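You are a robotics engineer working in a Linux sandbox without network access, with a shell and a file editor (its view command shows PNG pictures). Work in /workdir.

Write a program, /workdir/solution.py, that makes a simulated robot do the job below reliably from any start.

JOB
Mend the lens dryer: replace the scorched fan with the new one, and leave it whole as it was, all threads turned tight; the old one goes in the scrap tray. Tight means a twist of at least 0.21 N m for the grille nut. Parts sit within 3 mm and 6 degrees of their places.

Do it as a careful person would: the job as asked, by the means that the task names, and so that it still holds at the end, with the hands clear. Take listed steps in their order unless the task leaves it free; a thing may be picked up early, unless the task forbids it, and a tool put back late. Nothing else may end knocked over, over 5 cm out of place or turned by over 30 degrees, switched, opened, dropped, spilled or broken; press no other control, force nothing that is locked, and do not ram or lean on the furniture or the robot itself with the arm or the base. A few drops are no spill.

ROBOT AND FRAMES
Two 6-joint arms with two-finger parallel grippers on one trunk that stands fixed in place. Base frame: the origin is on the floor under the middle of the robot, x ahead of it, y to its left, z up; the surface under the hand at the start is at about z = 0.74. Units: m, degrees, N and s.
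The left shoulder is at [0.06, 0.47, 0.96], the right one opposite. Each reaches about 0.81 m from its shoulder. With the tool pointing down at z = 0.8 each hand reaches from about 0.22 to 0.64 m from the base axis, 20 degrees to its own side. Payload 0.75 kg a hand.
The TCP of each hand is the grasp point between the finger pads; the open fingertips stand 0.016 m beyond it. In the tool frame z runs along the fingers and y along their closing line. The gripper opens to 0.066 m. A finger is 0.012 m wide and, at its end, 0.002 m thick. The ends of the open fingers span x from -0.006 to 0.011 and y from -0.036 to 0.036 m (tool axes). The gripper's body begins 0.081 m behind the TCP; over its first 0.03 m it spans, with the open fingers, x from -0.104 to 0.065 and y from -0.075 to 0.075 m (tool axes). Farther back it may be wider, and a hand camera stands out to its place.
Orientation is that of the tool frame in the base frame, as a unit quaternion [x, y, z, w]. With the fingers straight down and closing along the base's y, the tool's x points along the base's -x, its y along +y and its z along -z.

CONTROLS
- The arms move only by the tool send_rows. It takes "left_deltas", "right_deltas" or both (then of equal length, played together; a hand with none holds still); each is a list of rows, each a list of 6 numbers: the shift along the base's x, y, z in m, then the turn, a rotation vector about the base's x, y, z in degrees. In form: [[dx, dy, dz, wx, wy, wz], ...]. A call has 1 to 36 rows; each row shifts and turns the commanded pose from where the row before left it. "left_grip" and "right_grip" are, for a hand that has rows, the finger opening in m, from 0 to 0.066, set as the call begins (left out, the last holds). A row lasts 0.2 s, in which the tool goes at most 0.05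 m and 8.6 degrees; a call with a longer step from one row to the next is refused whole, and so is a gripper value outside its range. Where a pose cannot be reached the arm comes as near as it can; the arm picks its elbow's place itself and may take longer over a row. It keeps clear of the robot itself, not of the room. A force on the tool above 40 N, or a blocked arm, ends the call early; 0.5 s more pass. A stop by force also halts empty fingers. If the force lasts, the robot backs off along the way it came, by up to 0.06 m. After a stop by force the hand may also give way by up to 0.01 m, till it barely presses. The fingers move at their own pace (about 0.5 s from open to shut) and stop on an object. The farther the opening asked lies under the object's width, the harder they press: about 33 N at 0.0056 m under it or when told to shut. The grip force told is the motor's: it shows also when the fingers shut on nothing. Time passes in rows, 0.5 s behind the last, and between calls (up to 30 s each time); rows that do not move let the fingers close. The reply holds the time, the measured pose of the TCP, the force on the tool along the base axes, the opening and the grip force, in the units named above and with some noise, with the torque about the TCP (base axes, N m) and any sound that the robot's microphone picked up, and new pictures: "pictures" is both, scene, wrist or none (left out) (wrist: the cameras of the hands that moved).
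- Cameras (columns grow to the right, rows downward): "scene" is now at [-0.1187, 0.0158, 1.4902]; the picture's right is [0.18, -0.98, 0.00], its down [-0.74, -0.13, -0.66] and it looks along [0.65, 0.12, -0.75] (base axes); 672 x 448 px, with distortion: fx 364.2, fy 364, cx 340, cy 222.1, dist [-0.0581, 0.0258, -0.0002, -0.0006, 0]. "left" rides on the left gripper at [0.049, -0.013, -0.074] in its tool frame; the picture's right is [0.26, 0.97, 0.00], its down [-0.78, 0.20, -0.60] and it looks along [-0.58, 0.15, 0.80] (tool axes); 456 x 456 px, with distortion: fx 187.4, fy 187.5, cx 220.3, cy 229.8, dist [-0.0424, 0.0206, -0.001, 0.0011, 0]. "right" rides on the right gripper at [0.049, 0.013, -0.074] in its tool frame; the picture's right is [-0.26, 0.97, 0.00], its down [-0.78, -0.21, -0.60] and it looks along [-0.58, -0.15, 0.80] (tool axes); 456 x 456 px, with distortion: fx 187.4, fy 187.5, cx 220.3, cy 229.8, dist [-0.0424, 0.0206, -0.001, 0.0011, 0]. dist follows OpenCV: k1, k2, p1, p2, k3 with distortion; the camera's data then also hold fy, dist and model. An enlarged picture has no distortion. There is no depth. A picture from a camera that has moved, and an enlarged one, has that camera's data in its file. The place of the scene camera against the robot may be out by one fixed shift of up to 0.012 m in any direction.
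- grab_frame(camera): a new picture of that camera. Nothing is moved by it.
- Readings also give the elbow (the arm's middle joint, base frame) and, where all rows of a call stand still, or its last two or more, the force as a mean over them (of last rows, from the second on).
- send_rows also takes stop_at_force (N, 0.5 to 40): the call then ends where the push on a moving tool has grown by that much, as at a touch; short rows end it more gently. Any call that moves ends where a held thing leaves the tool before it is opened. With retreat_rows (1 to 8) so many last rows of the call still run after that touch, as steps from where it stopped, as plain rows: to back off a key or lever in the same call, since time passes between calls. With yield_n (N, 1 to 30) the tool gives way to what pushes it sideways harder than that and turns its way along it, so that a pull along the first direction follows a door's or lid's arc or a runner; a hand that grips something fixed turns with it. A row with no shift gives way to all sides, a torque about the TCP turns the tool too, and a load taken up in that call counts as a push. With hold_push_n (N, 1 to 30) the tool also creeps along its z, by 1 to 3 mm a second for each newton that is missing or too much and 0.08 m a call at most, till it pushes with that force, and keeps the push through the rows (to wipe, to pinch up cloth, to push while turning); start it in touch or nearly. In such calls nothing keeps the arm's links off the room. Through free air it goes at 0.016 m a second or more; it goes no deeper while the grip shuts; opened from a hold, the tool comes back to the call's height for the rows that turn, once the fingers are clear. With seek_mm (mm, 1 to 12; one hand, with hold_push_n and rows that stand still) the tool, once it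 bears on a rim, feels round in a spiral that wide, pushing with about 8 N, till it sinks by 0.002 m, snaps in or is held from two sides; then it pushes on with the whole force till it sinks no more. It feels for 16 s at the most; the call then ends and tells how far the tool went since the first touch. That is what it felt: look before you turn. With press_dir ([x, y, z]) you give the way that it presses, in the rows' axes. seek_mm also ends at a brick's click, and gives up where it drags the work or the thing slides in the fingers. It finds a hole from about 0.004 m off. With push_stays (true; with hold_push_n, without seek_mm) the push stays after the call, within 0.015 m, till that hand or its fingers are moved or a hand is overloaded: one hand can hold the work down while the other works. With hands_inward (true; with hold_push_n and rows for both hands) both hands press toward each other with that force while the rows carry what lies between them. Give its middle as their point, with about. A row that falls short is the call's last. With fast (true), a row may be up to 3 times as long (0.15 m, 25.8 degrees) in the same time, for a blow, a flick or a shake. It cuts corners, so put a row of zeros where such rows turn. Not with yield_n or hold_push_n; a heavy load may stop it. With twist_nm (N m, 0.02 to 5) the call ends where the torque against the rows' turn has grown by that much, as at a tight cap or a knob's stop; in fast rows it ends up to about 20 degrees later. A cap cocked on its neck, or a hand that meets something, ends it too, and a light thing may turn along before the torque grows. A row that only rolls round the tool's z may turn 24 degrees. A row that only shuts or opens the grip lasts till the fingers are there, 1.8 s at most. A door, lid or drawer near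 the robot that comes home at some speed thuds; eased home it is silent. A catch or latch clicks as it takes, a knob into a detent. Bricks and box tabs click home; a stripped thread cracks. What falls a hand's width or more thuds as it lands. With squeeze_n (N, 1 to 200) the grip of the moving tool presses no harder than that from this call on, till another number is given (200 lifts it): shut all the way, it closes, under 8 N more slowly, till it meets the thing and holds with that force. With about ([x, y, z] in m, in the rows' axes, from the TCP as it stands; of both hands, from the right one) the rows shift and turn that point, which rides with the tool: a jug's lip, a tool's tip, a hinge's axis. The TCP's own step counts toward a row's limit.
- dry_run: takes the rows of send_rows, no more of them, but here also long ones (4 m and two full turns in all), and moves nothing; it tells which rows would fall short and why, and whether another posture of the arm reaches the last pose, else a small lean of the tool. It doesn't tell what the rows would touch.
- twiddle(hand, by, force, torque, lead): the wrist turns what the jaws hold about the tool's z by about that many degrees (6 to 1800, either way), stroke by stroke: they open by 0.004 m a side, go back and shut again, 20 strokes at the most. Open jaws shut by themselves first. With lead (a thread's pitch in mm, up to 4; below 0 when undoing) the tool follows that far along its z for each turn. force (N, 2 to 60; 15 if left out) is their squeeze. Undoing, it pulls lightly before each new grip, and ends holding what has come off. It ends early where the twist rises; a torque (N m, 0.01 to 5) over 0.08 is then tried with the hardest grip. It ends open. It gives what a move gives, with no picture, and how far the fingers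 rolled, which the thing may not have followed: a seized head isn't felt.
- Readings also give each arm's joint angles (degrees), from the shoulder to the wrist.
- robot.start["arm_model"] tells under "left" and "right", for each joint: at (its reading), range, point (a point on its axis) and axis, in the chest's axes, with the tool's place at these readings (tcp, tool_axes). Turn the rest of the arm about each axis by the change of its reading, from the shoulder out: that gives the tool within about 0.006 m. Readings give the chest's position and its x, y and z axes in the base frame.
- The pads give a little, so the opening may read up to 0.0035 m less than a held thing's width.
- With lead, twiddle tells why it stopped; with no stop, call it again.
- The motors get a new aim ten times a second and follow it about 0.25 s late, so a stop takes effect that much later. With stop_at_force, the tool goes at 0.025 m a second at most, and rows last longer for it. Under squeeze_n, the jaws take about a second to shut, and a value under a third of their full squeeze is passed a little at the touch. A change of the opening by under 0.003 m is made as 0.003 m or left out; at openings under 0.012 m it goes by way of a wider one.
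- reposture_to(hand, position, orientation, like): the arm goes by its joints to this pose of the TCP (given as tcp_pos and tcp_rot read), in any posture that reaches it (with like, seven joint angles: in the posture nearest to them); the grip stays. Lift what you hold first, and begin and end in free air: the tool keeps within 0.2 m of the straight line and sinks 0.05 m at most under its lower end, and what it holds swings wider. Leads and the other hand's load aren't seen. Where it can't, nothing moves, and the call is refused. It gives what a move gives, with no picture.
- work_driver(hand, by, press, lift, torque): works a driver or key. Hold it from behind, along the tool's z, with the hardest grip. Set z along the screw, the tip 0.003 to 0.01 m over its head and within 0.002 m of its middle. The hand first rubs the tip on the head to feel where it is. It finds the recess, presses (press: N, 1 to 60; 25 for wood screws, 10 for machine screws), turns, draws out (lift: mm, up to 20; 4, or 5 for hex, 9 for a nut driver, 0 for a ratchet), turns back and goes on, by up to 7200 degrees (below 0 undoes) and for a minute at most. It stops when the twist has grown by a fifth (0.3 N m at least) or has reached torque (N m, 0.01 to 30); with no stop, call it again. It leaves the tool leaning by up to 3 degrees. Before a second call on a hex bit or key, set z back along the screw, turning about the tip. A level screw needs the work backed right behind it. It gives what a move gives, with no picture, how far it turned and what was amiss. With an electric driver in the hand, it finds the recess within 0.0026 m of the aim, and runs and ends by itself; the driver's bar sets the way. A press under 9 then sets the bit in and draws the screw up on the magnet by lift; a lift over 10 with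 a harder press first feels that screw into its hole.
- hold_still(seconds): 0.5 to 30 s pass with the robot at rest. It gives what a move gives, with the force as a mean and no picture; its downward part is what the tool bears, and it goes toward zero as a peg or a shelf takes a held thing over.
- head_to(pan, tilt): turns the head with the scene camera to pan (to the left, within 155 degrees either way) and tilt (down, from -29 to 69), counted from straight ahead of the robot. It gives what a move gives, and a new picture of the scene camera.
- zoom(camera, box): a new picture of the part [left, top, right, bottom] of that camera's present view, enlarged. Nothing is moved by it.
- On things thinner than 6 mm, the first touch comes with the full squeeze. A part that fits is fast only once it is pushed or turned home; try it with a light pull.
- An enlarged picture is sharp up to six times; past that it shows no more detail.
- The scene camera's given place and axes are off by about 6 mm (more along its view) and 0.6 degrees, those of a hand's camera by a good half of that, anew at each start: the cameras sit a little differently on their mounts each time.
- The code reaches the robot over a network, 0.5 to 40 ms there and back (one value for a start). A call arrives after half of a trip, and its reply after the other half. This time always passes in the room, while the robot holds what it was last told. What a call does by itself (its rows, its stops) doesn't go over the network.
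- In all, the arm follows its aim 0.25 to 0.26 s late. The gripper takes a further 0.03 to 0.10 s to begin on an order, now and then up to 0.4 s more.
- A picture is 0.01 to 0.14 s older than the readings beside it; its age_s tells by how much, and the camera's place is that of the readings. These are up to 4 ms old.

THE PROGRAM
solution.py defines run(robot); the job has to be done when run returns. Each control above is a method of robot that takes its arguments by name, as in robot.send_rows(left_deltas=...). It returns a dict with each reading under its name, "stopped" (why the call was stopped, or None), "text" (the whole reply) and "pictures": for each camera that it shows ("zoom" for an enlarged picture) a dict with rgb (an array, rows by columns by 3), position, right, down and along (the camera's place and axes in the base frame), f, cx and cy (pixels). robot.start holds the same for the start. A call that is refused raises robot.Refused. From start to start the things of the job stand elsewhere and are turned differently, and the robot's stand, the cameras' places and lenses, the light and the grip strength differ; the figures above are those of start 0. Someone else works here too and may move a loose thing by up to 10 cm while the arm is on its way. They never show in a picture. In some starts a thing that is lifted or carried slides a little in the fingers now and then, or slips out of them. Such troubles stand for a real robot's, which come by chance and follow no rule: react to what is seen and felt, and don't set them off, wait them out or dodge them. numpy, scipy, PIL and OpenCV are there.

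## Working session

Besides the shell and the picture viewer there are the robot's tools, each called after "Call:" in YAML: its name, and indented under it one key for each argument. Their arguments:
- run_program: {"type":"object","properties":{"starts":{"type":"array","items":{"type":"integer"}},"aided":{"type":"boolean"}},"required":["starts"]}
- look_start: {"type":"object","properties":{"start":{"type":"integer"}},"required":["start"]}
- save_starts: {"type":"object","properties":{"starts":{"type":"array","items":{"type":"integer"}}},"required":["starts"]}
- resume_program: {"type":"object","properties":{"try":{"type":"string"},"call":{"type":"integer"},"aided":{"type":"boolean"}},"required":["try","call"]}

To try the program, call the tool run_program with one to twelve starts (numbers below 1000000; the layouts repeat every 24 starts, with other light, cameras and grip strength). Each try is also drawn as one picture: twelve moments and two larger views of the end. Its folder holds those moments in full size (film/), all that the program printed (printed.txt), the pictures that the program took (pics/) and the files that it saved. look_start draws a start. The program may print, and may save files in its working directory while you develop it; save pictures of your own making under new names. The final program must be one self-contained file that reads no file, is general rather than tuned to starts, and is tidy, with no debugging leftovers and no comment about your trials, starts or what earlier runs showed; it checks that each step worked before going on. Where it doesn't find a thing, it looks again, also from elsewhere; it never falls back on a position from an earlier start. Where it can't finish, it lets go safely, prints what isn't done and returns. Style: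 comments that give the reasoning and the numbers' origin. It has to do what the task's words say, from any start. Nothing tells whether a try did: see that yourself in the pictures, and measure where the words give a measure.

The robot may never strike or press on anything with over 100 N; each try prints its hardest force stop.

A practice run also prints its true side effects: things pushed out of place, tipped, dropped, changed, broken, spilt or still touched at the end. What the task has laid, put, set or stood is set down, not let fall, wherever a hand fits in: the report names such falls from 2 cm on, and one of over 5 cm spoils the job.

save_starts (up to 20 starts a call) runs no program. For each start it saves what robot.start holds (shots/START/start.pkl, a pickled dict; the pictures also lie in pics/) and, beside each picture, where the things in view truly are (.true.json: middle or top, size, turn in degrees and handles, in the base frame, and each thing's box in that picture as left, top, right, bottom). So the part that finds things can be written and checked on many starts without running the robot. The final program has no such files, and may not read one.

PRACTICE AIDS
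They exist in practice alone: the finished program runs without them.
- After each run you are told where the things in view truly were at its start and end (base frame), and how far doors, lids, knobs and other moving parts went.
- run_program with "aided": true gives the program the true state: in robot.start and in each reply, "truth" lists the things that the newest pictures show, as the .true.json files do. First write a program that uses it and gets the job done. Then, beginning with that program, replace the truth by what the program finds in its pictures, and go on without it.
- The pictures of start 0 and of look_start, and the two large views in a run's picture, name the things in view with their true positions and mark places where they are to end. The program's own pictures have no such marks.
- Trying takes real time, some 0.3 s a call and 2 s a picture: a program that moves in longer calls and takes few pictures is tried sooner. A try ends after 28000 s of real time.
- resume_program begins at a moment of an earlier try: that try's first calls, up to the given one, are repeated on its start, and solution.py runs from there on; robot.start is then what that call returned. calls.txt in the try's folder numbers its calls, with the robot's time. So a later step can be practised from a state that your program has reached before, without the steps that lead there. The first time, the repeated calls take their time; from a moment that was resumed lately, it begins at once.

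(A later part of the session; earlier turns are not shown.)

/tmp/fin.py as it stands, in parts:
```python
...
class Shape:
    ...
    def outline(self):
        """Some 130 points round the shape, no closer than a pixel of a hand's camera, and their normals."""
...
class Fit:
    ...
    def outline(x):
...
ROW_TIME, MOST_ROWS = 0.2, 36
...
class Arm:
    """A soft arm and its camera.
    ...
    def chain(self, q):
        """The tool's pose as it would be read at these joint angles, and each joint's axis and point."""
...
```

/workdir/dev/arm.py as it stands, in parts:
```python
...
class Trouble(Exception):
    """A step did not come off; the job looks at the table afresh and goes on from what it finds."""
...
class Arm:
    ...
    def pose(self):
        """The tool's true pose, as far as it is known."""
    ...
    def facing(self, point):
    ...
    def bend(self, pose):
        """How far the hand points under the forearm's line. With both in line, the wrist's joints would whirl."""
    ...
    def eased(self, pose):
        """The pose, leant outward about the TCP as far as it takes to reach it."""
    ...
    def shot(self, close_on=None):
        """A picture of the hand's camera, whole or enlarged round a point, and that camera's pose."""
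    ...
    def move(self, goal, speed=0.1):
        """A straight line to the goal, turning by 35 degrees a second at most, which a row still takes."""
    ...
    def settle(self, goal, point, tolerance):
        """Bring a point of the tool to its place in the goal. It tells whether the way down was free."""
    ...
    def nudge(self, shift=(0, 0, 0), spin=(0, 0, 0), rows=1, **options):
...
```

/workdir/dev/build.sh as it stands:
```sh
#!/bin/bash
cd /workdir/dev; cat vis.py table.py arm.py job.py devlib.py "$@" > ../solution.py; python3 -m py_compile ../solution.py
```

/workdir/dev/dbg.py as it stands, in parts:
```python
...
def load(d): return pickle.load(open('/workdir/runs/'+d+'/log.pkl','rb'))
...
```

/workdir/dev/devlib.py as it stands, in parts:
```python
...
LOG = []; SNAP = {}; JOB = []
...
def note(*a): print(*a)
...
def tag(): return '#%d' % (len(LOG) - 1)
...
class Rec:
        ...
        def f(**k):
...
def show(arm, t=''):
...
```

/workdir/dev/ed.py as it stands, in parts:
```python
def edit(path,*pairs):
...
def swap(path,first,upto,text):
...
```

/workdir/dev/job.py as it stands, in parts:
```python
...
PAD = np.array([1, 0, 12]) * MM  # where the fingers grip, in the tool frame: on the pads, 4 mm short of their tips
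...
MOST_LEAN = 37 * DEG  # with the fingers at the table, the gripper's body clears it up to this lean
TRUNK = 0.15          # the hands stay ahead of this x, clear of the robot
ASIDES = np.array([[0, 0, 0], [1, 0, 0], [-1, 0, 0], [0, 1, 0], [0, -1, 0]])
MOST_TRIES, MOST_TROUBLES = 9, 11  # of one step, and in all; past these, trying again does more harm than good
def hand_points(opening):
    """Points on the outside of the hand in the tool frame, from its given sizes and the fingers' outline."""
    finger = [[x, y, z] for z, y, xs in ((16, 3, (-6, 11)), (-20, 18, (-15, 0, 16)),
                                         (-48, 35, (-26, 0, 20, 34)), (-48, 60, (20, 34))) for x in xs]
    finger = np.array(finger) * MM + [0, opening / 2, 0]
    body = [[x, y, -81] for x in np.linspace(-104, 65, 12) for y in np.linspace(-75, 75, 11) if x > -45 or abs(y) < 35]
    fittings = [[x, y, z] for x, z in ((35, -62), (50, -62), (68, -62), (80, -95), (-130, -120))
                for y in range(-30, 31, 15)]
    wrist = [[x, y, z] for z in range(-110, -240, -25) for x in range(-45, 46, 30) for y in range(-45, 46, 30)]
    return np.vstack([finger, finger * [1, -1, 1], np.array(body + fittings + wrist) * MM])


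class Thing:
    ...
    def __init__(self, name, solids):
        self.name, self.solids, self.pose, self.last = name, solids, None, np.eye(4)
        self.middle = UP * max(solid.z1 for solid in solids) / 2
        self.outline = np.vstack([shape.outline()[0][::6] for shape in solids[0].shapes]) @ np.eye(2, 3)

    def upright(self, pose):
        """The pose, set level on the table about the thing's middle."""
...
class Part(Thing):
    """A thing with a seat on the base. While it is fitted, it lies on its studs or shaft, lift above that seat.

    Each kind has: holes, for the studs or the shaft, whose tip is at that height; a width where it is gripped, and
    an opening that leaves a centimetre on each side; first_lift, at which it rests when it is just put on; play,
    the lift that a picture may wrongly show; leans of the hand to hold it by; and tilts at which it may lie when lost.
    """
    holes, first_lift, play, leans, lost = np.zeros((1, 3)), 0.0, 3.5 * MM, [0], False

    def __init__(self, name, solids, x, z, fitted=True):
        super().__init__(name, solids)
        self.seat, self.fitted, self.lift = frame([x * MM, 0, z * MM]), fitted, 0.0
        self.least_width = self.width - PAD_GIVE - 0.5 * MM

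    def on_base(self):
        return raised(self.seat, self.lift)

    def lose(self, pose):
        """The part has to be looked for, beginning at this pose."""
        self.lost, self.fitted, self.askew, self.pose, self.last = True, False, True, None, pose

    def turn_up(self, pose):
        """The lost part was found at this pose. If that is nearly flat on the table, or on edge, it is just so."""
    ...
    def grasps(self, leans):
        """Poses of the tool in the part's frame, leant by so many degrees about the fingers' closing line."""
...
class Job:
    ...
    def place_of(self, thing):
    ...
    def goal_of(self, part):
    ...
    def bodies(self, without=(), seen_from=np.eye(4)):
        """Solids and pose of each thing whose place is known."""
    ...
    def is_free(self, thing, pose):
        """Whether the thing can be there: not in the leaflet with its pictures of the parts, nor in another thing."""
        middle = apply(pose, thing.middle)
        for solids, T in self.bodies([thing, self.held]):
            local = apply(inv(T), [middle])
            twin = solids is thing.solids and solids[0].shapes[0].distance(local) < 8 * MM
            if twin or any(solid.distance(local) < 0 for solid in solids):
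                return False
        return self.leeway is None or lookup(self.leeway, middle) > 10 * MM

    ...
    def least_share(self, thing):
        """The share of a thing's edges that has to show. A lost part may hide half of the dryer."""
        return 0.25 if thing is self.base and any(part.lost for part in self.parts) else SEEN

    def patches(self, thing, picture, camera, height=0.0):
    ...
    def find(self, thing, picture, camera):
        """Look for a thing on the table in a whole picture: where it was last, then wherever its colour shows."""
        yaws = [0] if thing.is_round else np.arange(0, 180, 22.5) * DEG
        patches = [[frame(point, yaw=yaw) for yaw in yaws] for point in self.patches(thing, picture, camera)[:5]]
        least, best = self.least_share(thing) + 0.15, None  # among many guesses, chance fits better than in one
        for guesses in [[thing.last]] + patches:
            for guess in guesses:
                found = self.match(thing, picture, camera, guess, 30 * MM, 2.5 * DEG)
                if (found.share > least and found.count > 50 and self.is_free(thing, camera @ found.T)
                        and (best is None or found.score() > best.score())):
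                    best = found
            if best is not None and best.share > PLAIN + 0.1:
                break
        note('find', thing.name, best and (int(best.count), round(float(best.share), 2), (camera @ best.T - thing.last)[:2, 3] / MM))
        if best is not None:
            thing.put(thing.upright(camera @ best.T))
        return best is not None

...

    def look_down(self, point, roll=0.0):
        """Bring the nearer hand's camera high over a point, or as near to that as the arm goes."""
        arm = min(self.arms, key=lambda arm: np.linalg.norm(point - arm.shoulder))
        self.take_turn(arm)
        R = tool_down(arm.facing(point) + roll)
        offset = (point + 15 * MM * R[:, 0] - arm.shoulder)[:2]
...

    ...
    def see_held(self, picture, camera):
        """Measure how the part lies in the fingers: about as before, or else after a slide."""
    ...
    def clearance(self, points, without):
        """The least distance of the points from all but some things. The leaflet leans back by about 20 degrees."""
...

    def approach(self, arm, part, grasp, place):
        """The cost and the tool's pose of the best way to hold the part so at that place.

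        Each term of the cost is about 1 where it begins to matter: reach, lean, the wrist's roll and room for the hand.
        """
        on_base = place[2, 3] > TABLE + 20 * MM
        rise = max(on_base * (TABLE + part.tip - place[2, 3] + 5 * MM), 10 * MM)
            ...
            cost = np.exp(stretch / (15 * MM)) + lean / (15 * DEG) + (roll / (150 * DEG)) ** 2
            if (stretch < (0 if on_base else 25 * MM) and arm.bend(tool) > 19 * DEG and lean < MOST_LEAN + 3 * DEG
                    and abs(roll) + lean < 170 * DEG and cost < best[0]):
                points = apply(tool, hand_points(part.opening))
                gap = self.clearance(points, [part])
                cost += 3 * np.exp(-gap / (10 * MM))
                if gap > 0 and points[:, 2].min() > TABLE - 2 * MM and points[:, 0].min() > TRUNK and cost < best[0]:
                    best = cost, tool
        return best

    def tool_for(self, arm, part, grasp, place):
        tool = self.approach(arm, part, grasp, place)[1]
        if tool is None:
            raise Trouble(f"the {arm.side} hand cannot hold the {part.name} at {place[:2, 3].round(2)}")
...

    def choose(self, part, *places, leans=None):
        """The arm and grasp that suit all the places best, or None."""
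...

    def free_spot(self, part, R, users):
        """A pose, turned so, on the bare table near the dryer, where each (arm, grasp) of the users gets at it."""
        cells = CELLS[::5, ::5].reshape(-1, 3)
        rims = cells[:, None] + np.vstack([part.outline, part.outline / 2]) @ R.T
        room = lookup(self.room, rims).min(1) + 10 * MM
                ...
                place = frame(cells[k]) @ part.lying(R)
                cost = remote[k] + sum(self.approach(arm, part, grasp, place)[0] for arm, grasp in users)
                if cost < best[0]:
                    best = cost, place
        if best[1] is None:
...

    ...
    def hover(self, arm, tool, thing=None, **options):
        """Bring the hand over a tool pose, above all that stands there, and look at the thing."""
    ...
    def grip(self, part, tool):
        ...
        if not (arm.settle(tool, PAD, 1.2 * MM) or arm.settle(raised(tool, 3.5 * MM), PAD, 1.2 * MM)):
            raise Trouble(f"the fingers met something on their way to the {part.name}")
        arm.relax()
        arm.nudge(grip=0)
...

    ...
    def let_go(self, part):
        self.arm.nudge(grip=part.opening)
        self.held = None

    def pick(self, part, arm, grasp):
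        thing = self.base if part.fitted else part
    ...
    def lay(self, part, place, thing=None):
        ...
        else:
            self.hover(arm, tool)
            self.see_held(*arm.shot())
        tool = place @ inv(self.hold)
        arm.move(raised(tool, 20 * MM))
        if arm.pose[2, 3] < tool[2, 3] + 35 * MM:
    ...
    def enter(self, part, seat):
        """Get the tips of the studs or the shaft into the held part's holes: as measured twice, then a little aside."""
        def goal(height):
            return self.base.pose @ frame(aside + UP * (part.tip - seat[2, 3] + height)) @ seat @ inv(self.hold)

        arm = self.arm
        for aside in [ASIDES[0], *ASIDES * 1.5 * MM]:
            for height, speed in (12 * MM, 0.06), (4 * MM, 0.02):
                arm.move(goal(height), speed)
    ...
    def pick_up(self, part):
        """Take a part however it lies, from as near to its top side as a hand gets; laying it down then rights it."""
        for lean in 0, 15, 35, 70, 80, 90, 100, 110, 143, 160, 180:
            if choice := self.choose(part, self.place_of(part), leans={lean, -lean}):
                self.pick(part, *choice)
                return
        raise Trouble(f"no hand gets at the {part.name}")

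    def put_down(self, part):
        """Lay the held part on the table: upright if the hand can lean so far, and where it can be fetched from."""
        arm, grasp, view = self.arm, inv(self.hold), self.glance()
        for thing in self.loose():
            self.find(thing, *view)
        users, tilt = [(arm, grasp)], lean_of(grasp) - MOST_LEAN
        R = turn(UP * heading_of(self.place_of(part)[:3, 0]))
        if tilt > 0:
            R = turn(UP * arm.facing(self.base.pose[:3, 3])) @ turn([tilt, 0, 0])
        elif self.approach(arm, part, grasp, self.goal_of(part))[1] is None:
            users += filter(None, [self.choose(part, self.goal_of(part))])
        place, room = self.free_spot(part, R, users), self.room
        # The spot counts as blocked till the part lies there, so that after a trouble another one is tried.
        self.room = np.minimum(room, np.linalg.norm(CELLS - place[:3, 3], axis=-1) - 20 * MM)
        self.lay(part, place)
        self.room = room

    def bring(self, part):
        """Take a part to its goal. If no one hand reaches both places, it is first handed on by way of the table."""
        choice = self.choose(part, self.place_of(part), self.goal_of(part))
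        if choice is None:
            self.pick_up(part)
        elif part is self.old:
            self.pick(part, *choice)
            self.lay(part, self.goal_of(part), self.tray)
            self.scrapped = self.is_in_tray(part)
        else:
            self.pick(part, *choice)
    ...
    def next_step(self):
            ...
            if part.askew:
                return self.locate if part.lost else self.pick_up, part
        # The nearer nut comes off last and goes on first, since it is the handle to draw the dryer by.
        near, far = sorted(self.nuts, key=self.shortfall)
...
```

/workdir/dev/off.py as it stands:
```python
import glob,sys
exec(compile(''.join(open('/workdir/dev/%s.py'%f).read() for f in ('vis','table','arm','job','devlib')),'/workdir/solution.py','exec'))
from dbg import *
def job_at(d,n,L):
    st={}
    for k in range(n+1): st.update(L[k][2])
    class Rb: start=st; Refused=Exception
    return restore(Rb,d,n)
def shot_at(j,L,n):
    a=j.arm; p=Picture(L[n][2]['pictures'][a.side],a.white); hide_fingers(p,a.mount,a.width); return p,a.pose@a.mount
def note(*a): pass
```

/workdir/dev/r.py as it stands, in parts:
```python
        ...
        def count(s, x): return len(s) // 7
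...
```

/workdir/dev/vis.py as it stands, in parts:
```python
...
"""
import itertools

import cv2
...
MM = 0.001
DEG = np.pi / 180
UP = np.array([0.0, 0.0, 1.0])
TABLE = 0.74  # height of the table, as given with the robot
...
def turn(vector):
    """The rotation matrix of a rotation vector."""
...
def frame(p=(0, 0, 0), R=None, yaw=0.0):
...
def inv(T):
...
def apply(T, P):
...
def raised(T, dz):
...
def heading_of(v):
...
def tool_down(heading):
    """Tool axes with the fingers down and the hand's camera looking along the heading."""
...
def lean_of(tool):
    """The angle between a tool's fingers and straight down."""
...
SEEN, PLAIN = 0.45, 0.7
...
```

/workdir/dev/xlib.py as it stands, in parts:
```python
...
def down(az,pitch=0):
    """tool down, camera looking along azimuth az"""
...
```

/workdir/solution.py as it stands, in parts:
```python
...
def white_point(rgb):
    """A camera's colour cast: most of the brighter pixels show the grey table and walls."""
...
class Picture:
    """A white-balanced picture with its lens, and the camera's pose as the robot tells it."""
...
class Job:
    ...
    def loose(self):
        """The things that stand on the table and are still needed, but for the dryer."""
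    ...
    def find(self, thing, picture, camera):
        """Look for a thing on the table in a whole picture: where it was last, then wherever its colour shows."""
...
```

```bash
cd /workdir/dev && mkdir -p old47 && cp vis.py table.py arm.py job.py old47/ && cat ed.py && cat > x.py <<'E'
from ed import *
edit('vis.py', 'import itertools\n', 'import contextlib\nimport itertools\n')
edit('job.py',
'''    finger = [[x, y, z] for z, y, xs in ((16, 3, (-6, 11)), (-20, 18, (-15, 0, 16)),
                                         (-48, 35, (-26, 0, 20, 34)), (-48, 60, (20, 34))) for x in xs]
    finger = np.array(finger) * MM + [0, opening / 2, 0]
''',
'''    tip = np.linspace([[-6, 3, 16], [-15, 18, -20]], [[11, 3, 16], [16, 18, -20]], 6)
    back = np.linspace(tip[:, 0], tip[:, 1], 4).reshape(-1, 3)  # so dense that no stud passes between the points
    root = [[x, y, -48] for y, xs in ((35, (-26, 0, 20, 34)), (60, (20, 34))) for x in xs]
    finger = np.vstack([back, root]) * MM + [0, opening / 2, 0]
''',
'''    holes, first_lift, play, leans, lost = np.zeros((1, 3)), 0.0, 3.5 * MM, [0], False
''',
'''    holes, first_lift, play, leans = np.zeros((1, 3)), 0.0, 3.5 * MM, [0]
    lost, hemmed_in = False, False
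''',
'''        self.lost, self.fitted, self.askew, self.pose, self.last = True, False, True, None, pose
''',
'''        self.lost, self.askew, self.fitted, self.hemmed_in = True, True, False, False
        self.pose, self.last = None, pose
''',
# is_free
'''        """Whether the thing can be there: not in the leaflet with its pictures of the parts, nor in another thing."""
        middle = apply(pose, thing.middle)
        for solids, T in self.bodies([thing, self.held]):
''',
'''        """Whether the thing can be there: not in the leaflet with its pictures of the parts, nor in another thing."""
        middle = apply(pose, thing.middle)
        fallen = [part for part in self.parts if part.askew and part.solids is not thing.solids]  # these may lie on it
        for solids, T in self.bodies([thing, self.held] + fallen):
''',
'''                if (found.share > least and found.count > 50 and self.is_free(thing, camera @ found.T)
''',
'''                sunk = raised(thing.upright(camera @ found.T), 2 * MM - thing.middle[2])  # so a fan's thin disc counts
                if (found.share > least and found.count > 50 and self.is_free(thing, sunk)
''',
# approach
'''    def approach(self, arm, part, grasp, place):
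        """The cost and the tool's pose of the best way to hold the part so at that place.

        Each term of the cost is about 1 where it begins to matter: reach, lean, the wrist's roll and room for the hand.
        """
''',
'''    def approach(self, arm, part, grasp, place, grace=0.0):
        """The cost and the tool's pose of the best way to hold the part so at that place.

        Each term of the cost is about 1 where it begins to matter: reach, lean, the wrist's roll and room for the hand.
        The limits may be passed by as much as a turn of the hand by the angle grace makes.
        """
''',
'''            if (stretch < (0 if on_base else 25 * MM) and arm.bend(tool) > 19 * DEG and lean < MOST_LEAN + 3 * DEG
                    and abs(roll) + lean < 170 * DEG and cost < best[0]):
                points = apply(tool, hand_points(part.opening))
                gap = self.clearance(points, [part])
                cost += 3 * np.exp(-gap / (10 * MM))
                if gap > 0 and points[:, 2].min() > TABLE - 2 * MM and points[:, 0].min() > TRUNK and cost < best[0]:
                    best = cost, tool
        return best

    def tool_for(self, arm, part, grasp, place):
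        tool = self.approach(arm, part, grasp, place)[1]
''',
'''            excess = max((stretch - (0 if on_base else 25 * MM)) / arm.HAND, 19 * DEG - arm.bend(tool),
                         lean - MOST_LEAN - 3 * DEG, abs(roll) + lean - 170 * DEG)
            if excess < grace and cost < best[0]:
                points = apply(tool, hand_points(part.opening))
                gap = self.clearance(points, [part])
                cost += 3 * np.exp(-gap / (10 * MM))
                if gap > 0 and points[:, 2].min() > TABLE - 2 * MM and points[:, 0].min() > TRUNK and cost < best[0]:
                    best = cost, tool
        return best

    def tool_for(self, arm, part, grasp, place):
        """The tool's pose for a grasp that is already chosen. The true grasp may differ from it by 2 degrees."""
        tool = self.approach(arm, part, grasp, place, 2 * DEG)[1]
''',
# free_spot
'''        """A pose, turned so, on the bare table near the dryer, where each (arm, grasp) of the users gets at it."""
''',
'''        """A pose, turned so, on the bare table near the dryer, where the hand can lay the held part down.

        If there is any such place, it is one where the (arm, grasp) that is to fetch the part gets at it, too.
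        """
''',
'def free_spot(self, part, R, users):', 'def free_spot(self, part, R, fetcher):',
'''                cost = remote[k] + sum(self.approach(arm, part, grasp, place)[0] for arm, grasp in users)
                if cost < best[0]:
''',
'''                cost = remote[k] + self.approach(self.arm, part, inv(self.hold), place)[0]
                if fetcher and cost < best[0]:
                    cost += min(self.approach(fetcher[0], part, fetcher[1], place)[0], remote.max())
                if cost < best[0]:
''',
'''        users, tilt = [(arm, grasp)], lean_of(grasp) - MOST_LEAN
''','''        fetcher, tilt = None, lean_of(grasp) - MOST_LEAN
''',
'''            users += filter(None, [self.choose(part, self.goal_of(part))])
        place, room = self.free_spot(part, R, users), self.room
''','''            fetcher = self.choose(part, self.goal_of(part))
        place, room = self.free_spot(part, R, fetcher), self.room
''',
# let_go
'''        self.arm.nudge(grip=part.opening)
        self.held = None
''','''        self.held = None
        self.arm.nudge(grip=part.opening)
''',
'''            raise Trouble(f"the fingers met something on their way to the {part.name}")
''','''            part.hemmed_in = part.askew
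            raise Trouble(f"the fingers met something on their way to the {part.name}")
''',
# lay
'''            self.hover(arm, tool)
            self.see_held(*arm.shot())
''','''            self.hover(arm, tool)
            with contextlib.suppress(Trouble):  # however the part has swung in the fingers, the table sets it level
                self.see_held(*arm.shot())
''',
# enter
'''        """Get the tips of the studs or the shaft into the held part's holes: as measured twice, then a little aside."""
        def goal(height):
            return self.base.pose @ frame(aside + UP * (part.tip - seat[2, 3] + height)) @ seat @ inv(self.hold)

        arm = self.arm
        for aside in [ASIDES[0], *ASIDES * 1.5 * MM]:
''','''        """Get the tips of the studs or the shaft into the held part's holes: as measured, or else a little aside.

        The held part hides the dryer's far end, so the turn is the least sure. A degree makes 2 mm at the far hole.
        """
        def goal(height):
            return self.base.pose @ raised(seat, part.tip - seat[2, 3] + height) @ inv(self.hold) @ aside

        arm = self.arm
        for aside in [frame(yaw=yaw * DEG) for yaw in (0, 0, 1, -1, 2, -2)] + list(map(frame, ASIDES[1:] * 1.5 * MM)):
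''',
# pick_up / shove
'''                self.pick(part, *choice)
                return
        raise Trouble(f"no hand gets at the {part.name}")
''','''                self.pick(part, *choice)
                return
        part.hemmed_in = part.askew
        raise Trouble(f"no hand gets at the {part.name}")

    def shove(self, part):
        """Make room for a finger beside a fallen part: the shut fingers push it by 15 mm the way that frees it most."""
        def start(heading):
            way = turn(UP * heading)[:, 0]
            across = (heading - arm.facing(middle)) % np.pi - np.pi / 2 + arm.facing(middle)
            back = ((middle - rim) @ way).max() + 12 * MM  # half the shut fingers' thickness, and 5 mm to spare
            return arm.eased(frame(middle - back * way, tool_down(across)) @ frame(-PAD)), way

        def merit(heading):
            tool, way = start(heading)
            gap = self.clearance(apply(tool, hand_points(0)), [])
            return min(gap, 2 * MM), self.clearance(rim + 15 * MM * (way + UP), [part])

        middle, rim = apply(part.pose, part.middle), apply(part.pose, part.outline + part.middle)
        arm = self.nearer_arm(middle)
        tool, way = start(max(heading_of(part.pose[:3, 0]) + np.arange(4) * 90 * DEG, key=merit))
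        note('   shove', way, tool[:3, 3] / MM)
        self.hover(arm, tool, grip=0)
        part.lose(part.pose)
        arm.move(raised(tool, 22 * MM))
        if not arm.settle(tool, PAD, 2 * MM):
            raise Trouble(f"the fingers met something beside the {part.name}")
        arm.move(frame(20 * MM * way) @ tool, 0.02)
        show(arm, 'shoved')
        arm.move(raised(tool, 22 * MM))
''',
'''    def look_down(self, point, roll=0.0):
        """Bring the nearer hand's camera high over a point, or as near to that as the arm goes."""
        arm = min(self.arms, key=lambda arm: np.linalg.norm(point - arm.shoulder))
''','''    def nearer_arm(self, point):
        return min(self.arms, key=lambda arm: np.linalg.norm(point - arm.shoulder))

    def look_down(self, point, roll=0.0):
        """Bring the nearer hand's camera high over a point, or as near to that as the arm goes."""
        arm = self.nearer_arm(point)
''',
'''                return self.locate if part.lost else self.pick_up, part
''','''                return self.locate if part.lost else self.shove if part.hemmed_in else self.pick_up, part
''',
'''        """The share of a thing's edges that has to show. A lost part may hide half of the dryer."""
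        return 0.25 if thing is self.base and any(part.lost for part in self.parts) else SEEN
''','''        """The share of a thing's edges that has to show. A fallen part may hide half of the dryer."""
        return 0.25 if thing is self.base and any(part.askew for part in self.parts) else SEEN
''')
E
python3 x.py; grep -h -B3 -A1 -E "left the tool|lost its hold" ../runs/0[34]*/out.txt | grep -E "Trouble" | sort | uniq -c; for d in ../runs/0[234]*; do [ -f $d/out.txt ] && grep -E "located (fan shroud|heater|top|scorched|new)" $d/out.txt | sed "s|^|$(basename $d)|" | head -2; done | cut -c1-150
```

```text
def edit(path,*pairs):
    s=open(path).read()
    for a,b in zip(pairs[::2],pairs[1::2]):
        assert s.count(a)==1,(s.count(a),a)
        s=s.replace(a,b)
    open(path,'w').write(s)
def swap(path,first,upto,text):
    s=open(path).read(); a=s.index(first); b=s.index(upto,a+1) if upto else len(s)
    open(path,'w').write(s[:a]+text+s[b:])
      2 Trouble: the left arm was stopped: stopped in row 1 (left hand): the held thing left the tool; the commanded pose is now the measured one.
      2 Trouble: the left arm was stopped: stopped in row 5 (left hand): the held thing left the tool; the commanded pose is now the measured one.
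      2 Trouble: the left arm was stopped: stopped in row 6 (left hand): the held thing left the tool; the commanded pose is now the measured one.
      1 Trouble: the left arm was stopped: stopped in row 7 (left hand): the held thing left the tool; the commanded pose is now the measured one.
      1 Trouble: the left arm was stopped: stopped in row 8 (left hand): the held thing left the tool; the commanded pose is now the measured one.
      1 Trouble: the left arm was stopped: stopped in row 9 (left hand): the held thing left the tool; the commanded pose is now the measured one.
      1 Trouble: the left hand has lost its hold.
      1 Trouble: the right arm was stopped: stopped in row 3 (right hand): the held thing left the tool; the commanded pose is now the measured one.
      2 Trouble: the right arm was stopped: stopped in row 5 (right hand): the held thing left the tool; the commanded pose is now the measured one.
      1 Trouble: the right arm was stopped: stopped in row 6 (right hand): the held thing left the tool; the commanded pose is now the measured one.
      1 Trouble: the right arm was stopped: stopped in row 8 (right hand): the held thing left the tool; the commanded pose is now the measured one.
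032_start48   #307 located scorched fan [545.0 339.2 758.4] axis [ 0.9 -3.6 99.9] False  true [545.0 339.0 756.0] y-43.0 t0
032_start48   #319 located scorched fan [545.0 339.3 758.6] axis [  1.9  -1.6 100.0] False  true [545.0 339.0 756.0] y-43.0 t0
033_start48   #321 located new fan [519.4  31.5 775.0] axis [  1.7  -1.8 100.0] True  true [518.0  30.0 752.0] y-36.0 t180
033_start48   #339 located new fan [519.2  31.6 773.7] axis [  1.5  -2.0 100.0] True  true [518.0  30.0 752.0] y-36.0 t180
034_start48   #311 located new fan [549.0   4.7 751.5] axis [ 2.4 -2.1 99.9] False  true [547.0   3.0 752.0] y-52.0 t0
034_start48   #391 located fan shroud [ 460.0 -135.6  765.2] axis [17.6  6.6 98.2] True  true [ 458.0 -136.0  765.0] y-124.0 t169
038_start101   #333 located fan shroud [348.3 374.5 766.2] axis [-26.1 -33.6  90.5] True 
038_start101   #346 located fan shroud [372.5 465.8 760.9] axis [-13.2   2.6  99.1] True 
038_start102   #318 located fan shroud [338.7 451.2 753.9] axis [ -1.0   0.1 100.0] False 
038_start102   #333 located fan shroud [339.7 451.4 763.7] axis [ 18.2 -12.7  97.5] True 
038_start105   #247 located heater plate [448.3 162.6 755.5] axis [-9.4  5.6 99.4] True 
038_start105   #278 located heater plate [448.8 160.3 755.5] axis [-6.3  6.0 99.6] True 
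038_start107   #415 located heater plate [404.8 -16.5 845.9] axis [  0.5   1.9 100.0] True 
038_start107   #451 located heater plate [ 305.4 -256.4  746.5] axis [  1.0  -2.0 100.0] False 
038_start109   #328 located fan shroud [335.1 478.1 757.6] axis [-12.3   2.3  99.2] False 
038_start109   #340 located fan shroud [335.2 478.4 758.0] axis [-12.4  -0.2  99.2] False 
038_start97   #340 located fan shroud [338.1 364.8 756.8] axis [-2.9 -8.1 99.6] False 
038_start97   #355 located fan shroud [337.4 363.2 753.7] axis [ -1.0   0.5 100.0] False 
039_start101   #351 located heater plate [477.7  27.2 747.2] axis [ -2.4  -0.4 100.0] False 
039_start110   #220 located heater plate [325.4  94.0 834.1] axis [ 1.0 -9.0 99.6] True 
039_start110   #242 located heater plate [324.2  96.1 835.2] axis [ 2.4 -9.2 99.5] True 
039_start113   #262 located fan shroud [350.8  69.5 815.9] axis [ 0.0  4.8 99.9] True 
039_start113   #356 located new fan [ 224.1 -232.4  748.5] axis [  0.1   0.3 100.0] False 
039_start114   #389 located heater plate [426.7 326.9 746.6] axis [-3.5 -3.0 99.9] False 
039_start117   #404 located fan shroud [374.4  -5.1 851.3] axis [  0.6   1.5 100.0] True 
040_start128   #291 located new fan [ 377.7 -120.2  751.2] axis [ -1.3   1.0 100.0] False 
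045_start110   #199 located top grille [584.7 204.7 745.6] axis [ -0.8  -2.5 100.0] False 
045_start110   #517 located heater plate [791.8 518.8 798.4] axis [81.1  0.7 58.4] True 
045_start132   #386 located top grille [ 390.5 -139.9  747.8] axis [ -0.7   1.3 100.0] False 
045_start138   #350 located new fan [570.4 -87.7 752.6] axis [  0.6   1.5 100.0] False 
```

```bash
cd /workdir/dev && cat > x.py <<'E'
from ed import *
edit('job.py',
'frame(middle - back * way, tool_down(across))', 'frame(middle - back * way + 3 * MM * UP, tool_down(across))',
'''            gap = self.clearance(apply(tool, hand_points(0)), [])
            return min(gap, 2 * MM), self.clearance(rim + 15 * MM * (way + UP), [part])
''','''            free = self.clearance(apply(tool, hand_points(0)), []) > 0
            return free, self.clearance(rim + 15 * MM * (way + UP), [part])  # raised, lest what bears the part count
''')
E
python3 x.py; cat > inj.py <<'E'


MOST_TROUBLES = 40; MOST_TRIES = 20
RNG = np.random.default_rng()
DROPPED = []; STATE = {'drop': False, 'last': [], 'off': False}
FAKE = 1 / 110; DROP = {'top grille': 0.7, 'heater plate': 0.7, 'fan shroud': 0.7, 'scorched fan': 0.5}
_follow, _send, _put_down, _lay, _attempt = Arm.follow, Arm.send, Job.put_down, Job.lay, Job.attempt
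def follow(arm, path, **options):
    if not STATE['drop']: return _follow(arm, path, **options)
    STATE['drop'] = False
    xy = np.array([arm.chain(q)[0][:2, 3] for q in path]); n = int((np.linalg.norm(xy - xy[0], axis=1) < 0.02).sum())
    k = int(RNG.integers(1, max(min(n, len(path) - 2), 1) + 1)); STATE['off'] = True
    try:
        _follow(arm, path[:k]); show(arm, 'DROP row %d of %d' % (k, n))
        try: _follow(arm, path[k:k + 2], grip=arm.width + 4 * MM)
        except Trouble: pass
        arm.nudge(grip=0)
    finally: STATE['off'] = False
    raise Trouble('injected drop')
def lay(j, part, *a):
    if part not in DROPPED:
        DROPPED.append(part); STATE['drop'] = RNG.random() < DROP.get(part.name, 0)
    return _lay(j, part, *a)
def send(arm, rows, **k):
    r = _send(arm, rows, **k)
    if not STATE['off'] and len(rows) < MOST_ROWS and RNG.random() < FAKE:
        raise Trouble('fake %d in ' % len(LOG) + '>'.join(f.name for f in traceback.extract_stack()[-8:-1]))
    return r
def attempt(j, *steps):
    try:
        for step in steps: step()
    except (Trouble, j.robot.Refused, np.linalg.LinAlgError) as trouble:
        note(tag(), 'TROUBLE'); print(f"Trouble: {trouble}."); STATE['last'].append(str(trouble))
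        if STATE['last'].count(str(trouble)) >= (2 if 'nowhere' in str(trouble) else 4) and 'injected' not in str(trouble): raise RuntimeError('stuck')
        return False
    return True
Arm.follow, Arm.send, Job.lay, Job.attempt = follow, send, lay, attempt
E
./build.sh inj.py; cat > e35.py <<'E'
from off import *
import time
d='047_start139'; L=load(d); j=job_at(d,181,L); g=j.plates[2]
for y,yaw,x in (23,6,0),(16,0,0),(-17,2,8),(30,0,0),(38,0,0),(33,0,0):
    g.lose(j.base.pose); g.turn_up(j.base.pose@frame([x*MM,y*MM,83*MM],yaw=yaw*DEG)); t=time.time()
    print(y,yaw,[j.choose(g,g.pose,leans={l,-l}) is not None for l in (0,15,35)], j.is_free(j.base,j.base.pose), end=' ')
    j.hover=lambda *a,**k:1/0
    import off; off.note=print
    try: j.shove(g)
    except ZeroDivisionError: print('   base y',j.base.pose[:3,1],time.time()-t)
E
python3 e35.py
```

```text
23 6 [True, True, True] False    shove [0.9 0.4 0.0] [336.2  51.4 845.3]
   base y [0.9 0.3 0.0] 0.022753477096557617
16 0 [True, True, True] False    shove [0.9 0.3 0.0] [327.2  54.6 845.3]
   base y [0.9 0.3 0.0] 0.01683974266052246
-17 2 [True, True, True] False    shove [-0.9 -0.4  0.0] [407.5  76.1 845.3]
   base y [0.9 0.3 0.0] 0.019405126571655273
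30 0 [False, False, False] False    shove [0.9 0.3 0.0] [340.5  59.2 845.3]
   base y [0.9 0.3 0.0] 0.018471479415893555
38 0 [True, True, True] False    shove [0.9 0.3 0.0] [348.0  61.8 845.3]
   base y [0.9 0.3 0.0] 0.019964218139648438
33 0 [False, False, False] False    shove [0.9 0.3 0.0] [343.3  60.2 845.3]
   base y [0.9 0.3 0.0] 0.017268896102905273
```

```bash
cd /workdir/dev && cat > x.py <<'E'
from ed import *
swap('job.py', '    def shove(self, part):', '    def put_down(self, part):',
'''    def shove(self, part):
        """Make room for the fingers round a fallen part: shut, they push it by about their own width."""
        def start(way):
            lane = np.linalg.norm(np.cross(rim - middle, way), axis=1) < 15 * MM
            back = np.max((middle - rim[lane]) @ way, initial=0) + 12 * MM  # half the shut fingers, and 5 mm to spare
            across = (heading_of(way) - arm.facing(middle)) % np.pi - np.pi / 2 + arm.facing(middle)
            return arm.eased(frame(middle - back * way + 3 * MM * UP, tool_down(across)) @ frame(-PAD))

        def cost(way):
            """The push has to be free, and should leave the part easy to take but not about to fall off the dryer."""
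            blocked = min(self.clearance(apply(start(way), hand_points(0)), []),
                          self.clearance(rim + push * way, [part]) + 1 * MM) < 0
            outward = (middle[2] > TABLE + 35 * MM) * np.linalg.norm((middle + push * way - self.base.pose[:3, 3])[:2])
            return blocked, self.best_hold(part, [frame(push * way) @ part.pose], ANY_LEAN)[0] + outward / push

        middle, rim, push = apply(part.pose, part.middle), apply(part.pose, part.outline + part.middle), 18 * MM
        arm = self.nearer_arm(middle)
        way = min((turn(UP * heading * DEG)[:, 0] for heading in range(0, 360, 20)), key=cost)
        tool = start(way)
        note('   shove', way @ self.base.pose[:3, :3], cost(way), tool[:3, 3] / MM)
        self.hover(arm, tool, grip=0)
        part.lose(part.pose)
        arm.move(raised(tool, 22 * MM))
        if not arm.settle(tool, PAD, 2 * MM):
            raise Trouble(f"the fingers met something beside the {part.name}")
        tool = frame((push + 5 * MM) * way) @ tool
        arm.move(tool, 0.02)
        show(arm, 'shoved')
        arm.move(frame(22 * MM * UP - 5 * MM * way) @ tool)

''')
swap('job.py', '    def choose(self, part, *places, leans=None):', '    def free_spot(',
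'''    def best_hold(self, part, places, leans):
        """The cost, the arm and the grasp of the hold that suits all the places best."""
        return min(((sum(self.approach(arm, part, grasp, place)[0] for place in places), arm, grasp)
                    for arm in self.arms for grasp in part.grasps(leans)), key=lambda hold: hold[0])

    def choose(self, part, *places, leans=None):
        """The arm and grasp for the places, or None."""
        cost, arm, grasp = self.best_hold(part, places, leans or part.leans)
        return (arm, grasp) if np.isfinite(cost) else None

''')
edit('job.py',
'''        for lean in 0, 15, 35, 70, 80, 90, 100, 110, 143, 160, 180:
            if choice := self.choose(part, self.place_of(part), leans={lean, -lean}):
''','''        for lean in GRASP_LEANS:
            if choice := self.choose(part, self.place_of(part), leans={lean, -lean}):
''', 'ANY_LEAN', 'GRASP_LEANS',
'''TRUNK = 0.15 ''', '''GRASP_LEANS = 0, 15, 35, 70, 80, 90, 100, 110, 143, 160, 180  # from a part's top round to its foot, in degrees
TRUNK = 0.15 ''',
'''                gap = self.clearance(points, [part])
                cost += 3''', '''                if part.askew:  # then a stud may stand in the way of the closing fingers
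                    points = np.vstack([points, apply(tool, hand_points(part.width))])
                gap = self.clearance(points, [part])
                cost += 3''')
E
python3 x.py; cat > e35.py <<'E'
from off import *
import time, off
d='047_start139'; L=load(d)
for n,k,z in (181,2,83),(207,1,68):
  j=job_at(d,n,L); g=j.plates[k]
  for y,yaw,x in (23,6,0),(16,0,0),(-17,2,8),(30,0,0),(38,0,0),(0,16,0),(0,30,0):
    g.lose(j.base.pose); g.turn_up(j.base.pose@frame([x*MM,y*MM,z*MM],yaw=yaw*DEG)); t=time.time()
    b=j.base.pose; j.base.pose=None; fr=j.is_free(j.base,b); j.base.pose=b
    print(y,yaw,[int(j.choose(g,g.pose,leans={l,-l}) is not None) for l in (0,15,35)], fr, end=' ')
    j.hover=lambda *a,**k:1/0
    off.note=lambda *a:print(*a,end=' ')
    try: j.shove(g)
    except ZeroDivisionError: print('%.1f s'%(time.time()-t))
print(len(g.outline), np.linalg.norm(np.diff(g.outline,axis=0),axis=1)[:3]/MM)
E
python3 e35.py
```

```text
23 6 [0, 0, 0] True    shove [ 0.0 -1.0  0.0] (np.False_, np.float64(1.93619781463248)) [443.2  95.7 845.3] 0.3 s
16 0 [0, 0, 0] True    shove [ 0.0 -1.0  0.0] (np.False_, np.float64(1.7862997793972322)) [436.4  93.4 845.3] 0.3 s
-17 2 [0, 0, 1] True    shove [-0.4  0.9  0.0] (np.False_, np.float64(1.7480967850778262)) [309.4  18.2 845.3] 0.3 s
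30 0 [0, 0, 0] True    shove [ 0.9 -0.5 -0.0] (np.False_, np.float64(3.380389399439844)) [406.0 136.0 845.3] 0.3 s
38 0 [1, 1, 1] True    shove [ 0.9 -0.5 -0.0] (np.False_, np.float64(3.622687233330769)) [413.6 138.6 845.3] 0.3 s
0 16 [0, 0, 0] True    shove [ 0.9  0.5 -0.0] (np.False_, np.float64(2.651521148873665)) [309.1 116.2 845.3] 0.3 s
0 30 [0, 0, 0] True    shove [ 0.0 -1.0  0.0] (np.False_, np.float64(2.4749176793436867)) [421.0  88.1 845.3] 0.2 s
23 6 [0, 0, 0] True    shove [ 0.0 -1.0 -0.0] (np.False_, np.float64(1.893509229729636)) [443.1  95.9 830.2] 0.3 s
16 0 [0, 0, 0] True    shove [ 0.0 -1.0 -0.0] (np.False_, np.float64(1.7217916853601)) [436.3  93.5 830.3] 0.3 s
-17 2 [0, 0, 1] True    shove [-0.4  0.9  0.0] (np.False_, np.float64(1.6804940936569017)) [309.3  18.2 830.3] 0.3 s
30 0 [0, 0, 0] True    shove [ 0.9 -0.5 -0.0] (np.False_, np.float64(3.3891612277463024)) [405.9 136.2 830.2] 0.3 s
38 0 [1, 1, 1] True    shove [ 1.0 -0.2 -0.0] (np.False_, np.float64(3.8812807670304297)) [389.2 162.9 830.2] 0.3 s
0 16 [0, 0, 0] True    shove [ 0.9  0.5 -0.0] (np.False_, np.float64(2.593585567748615)) [303.1 121.4 830.3] 0.3 s
0 30 [0, 0, 0] True    shove [ 0.7 -0.8 -0.0] (np.False_, np.float64(2.8836485011829165)) [396.4 119.1 830.3] 0.2 s
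44 [13.5 13.5 13.5]
```

```bash
cd /workdir/dev && cat > x.py <<'E'
from ed import *
edit('job.py',
'shape.outline()[0][::6] for shape', 'shape.outline()[0][::2] for shape',
'np.vstack([part.outline, part.outline / 2]) @ R.T', 'np.vstack([part.outline[::3], part.outline[::3] / 2]) @ R.T',
'''            blocked = min(self.clearance(apply(start(way), hand_points(0)), []),
                          self.clearance(rim + push * way, [part]) + 1 * MM) < 0
''','''            hand = apply(start(way), hand_points(0))
            swept = np.vstack([hand + push * way] + [rim + share * push * way for share in (0.25, 0.5, 0.75, 1)])
            blocked = self.clearance(hand, []) < 0 or self.clearance(swept, [part]) < 0
''')
E
python3 x.py; python3 e35.py
```

```text
23 6 [0, 0, 0] True    shove [ 0.6  0.8 -0.0] (np.False_, np.float64(4.04345925228339)) [333.5  95.7 845.3] 0.3 s
16 0 [0, 0, 0] True    shove [ 0.9  0.5 -0.0] (np.False_, np.float64(3.750562895334337)) [336.6 111.1 845.3] 0.3 s
-17 2 [0, 0, 1] True    shove [ 0.7 -0.8 -0.0] (np.False_, np.float64(3.688516040378551)) [383.0 105.9 845.3] 0.3 s
30 0 [0, 0, 0] True    shove [ 0.9 -0.5 -0.0] (np.False_, np.float64(3.380389399439844)) [406.5 138.7 845.3] 0.3 s
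38 0 [1, 1, 1] True    shove [ 0.9 -0.5 -0.0] (np.False_, np.float64(3.622687233330769)) [414.0 141.3 845.3] 0.3 s
0 16 [0, 0, 0] True    shove [ 0.9  0.5 -0.0] (np.True_, np.float64(2.651521148873665)) [304.0 120.6 845.3] 0.3 s
0 30 [0, 0, 0] True    shove [-0.3 -0.9  0.0] (np.False_, np.float64(2.9328089646703677)) [424.6  68.3 845.3] 0.3 s
23 6 [0, 0, 0] True    shove [ 0.6  0.8 -0.0] (np.False_, np.float64(4.792622241105692)) [333.4  95.9 830.2] 0.3 s
16 0 [0, 0, 0] True    shove [ 0.6  0.8 -0.0] (np.False_, np.float64(7.152289557329484)) [326.8  93.6 830.3] 0.4 s
-17 2 [0, 0, 1] True    shove [ 0.7 -0.8 -0.0] (np.False_, np.float64(3.678382514968599)) [383.0 106.0 830.3] 0.4 s
30 0 [0, 0, 0] True    shove [ 0.9 -0.5 -0.0] (np.False_, np.float64(3.3891612277463024)) [406.4 138.8 830.2] 0.3 s
38 0 [1, 1, 1] True    shove [ 1.0 -0.2 -0.0] (np.False_, np.float64(3.8812807670304297)) [388.9 164.1 830.2] 0.3 s
0 16 [0, 0, 0] True    shove [ 0.9  0.5 -0.0] (np.True_, np.float64(2.593585567748615)) [303.1 121.4 830.3] 0.3 s
0 30 [0, 0, 0] True    shove [-0.6 -0.8  0.0] (np.False_, np.float64(3.243283798677818)) [437.1  42.7 830.3] 0.3 s
129 [4.5 4.5 4.5]
```

```bash
cd /workdir/dev && ./build.sh inj.py && python3 -m pyflakes ../solution.py 2>/dev/null | head; cat > e36.py <<'E'
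from off import *
import time
# smoke test of the changed planning code on a logged run
d='047_start140'; L=load(d)
for n in 85,196,255:
    j=job_at(d,n,L); t=time.time(); p=j.held
    print(j.free_spot(p,turn(UP*heading_of(j.place_of(p)[:3,0])),None)[:3,3]/MM, time.time()-t)
j=job_at(d,297,L); p=j.held; t=time.time(); print(j.free_spot(p,np.eye(3),j.choose(p,j.goal_of(p)))[:3,3]/MM,time.time()-t)
print(j.tool_for(j.arm,p,inv(j.hold),j.goal_of(p))[:3,3]/MM)
d='047_start159'; L=load(d); j=job_at(d,202,L); data=L[202][2]['pictures']['scene']; p=Picture(data,white_point(data['rgb']))
for t in j.loose(): print(t.name, j.find(t,p,p.told), t.pose[:2,3]/MM)
E
python3 e36.py; grep -E "see (first|top|fan sh)" ../runs/047_start140/out.txt | head -3
```

```text
[300.0 237.5 740.0] 0.8531136512756348
[300.0 362.5 740.0] 0.42734694480895996
[375.0 512.5 740.0] 0.4516451358795166
[475.0 -50.0 740.0] 14.549748420715332
[372.4  96.0 815.6]
scrap tray True [449.4 346.9]
new fan True [ 327.3 -236.8]
first grille nut False [511.3 150.3]
second grille nut True [ 367.8 -102.4]
   #95 see first grille nut 0.99/151 [298.9 239.5   0.5] y133.0 tilt [-0.2 -0.1] 
   #207 see top grille 0.90/147 [300.4 362.8  -1.1] y89.0 tilt [ 0.0 -0.2] 
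   #265 see fan shroud 0.77/252 [361.4 511.4  -0.1] y88.4 tilt [-0.2 -0.2] 
```

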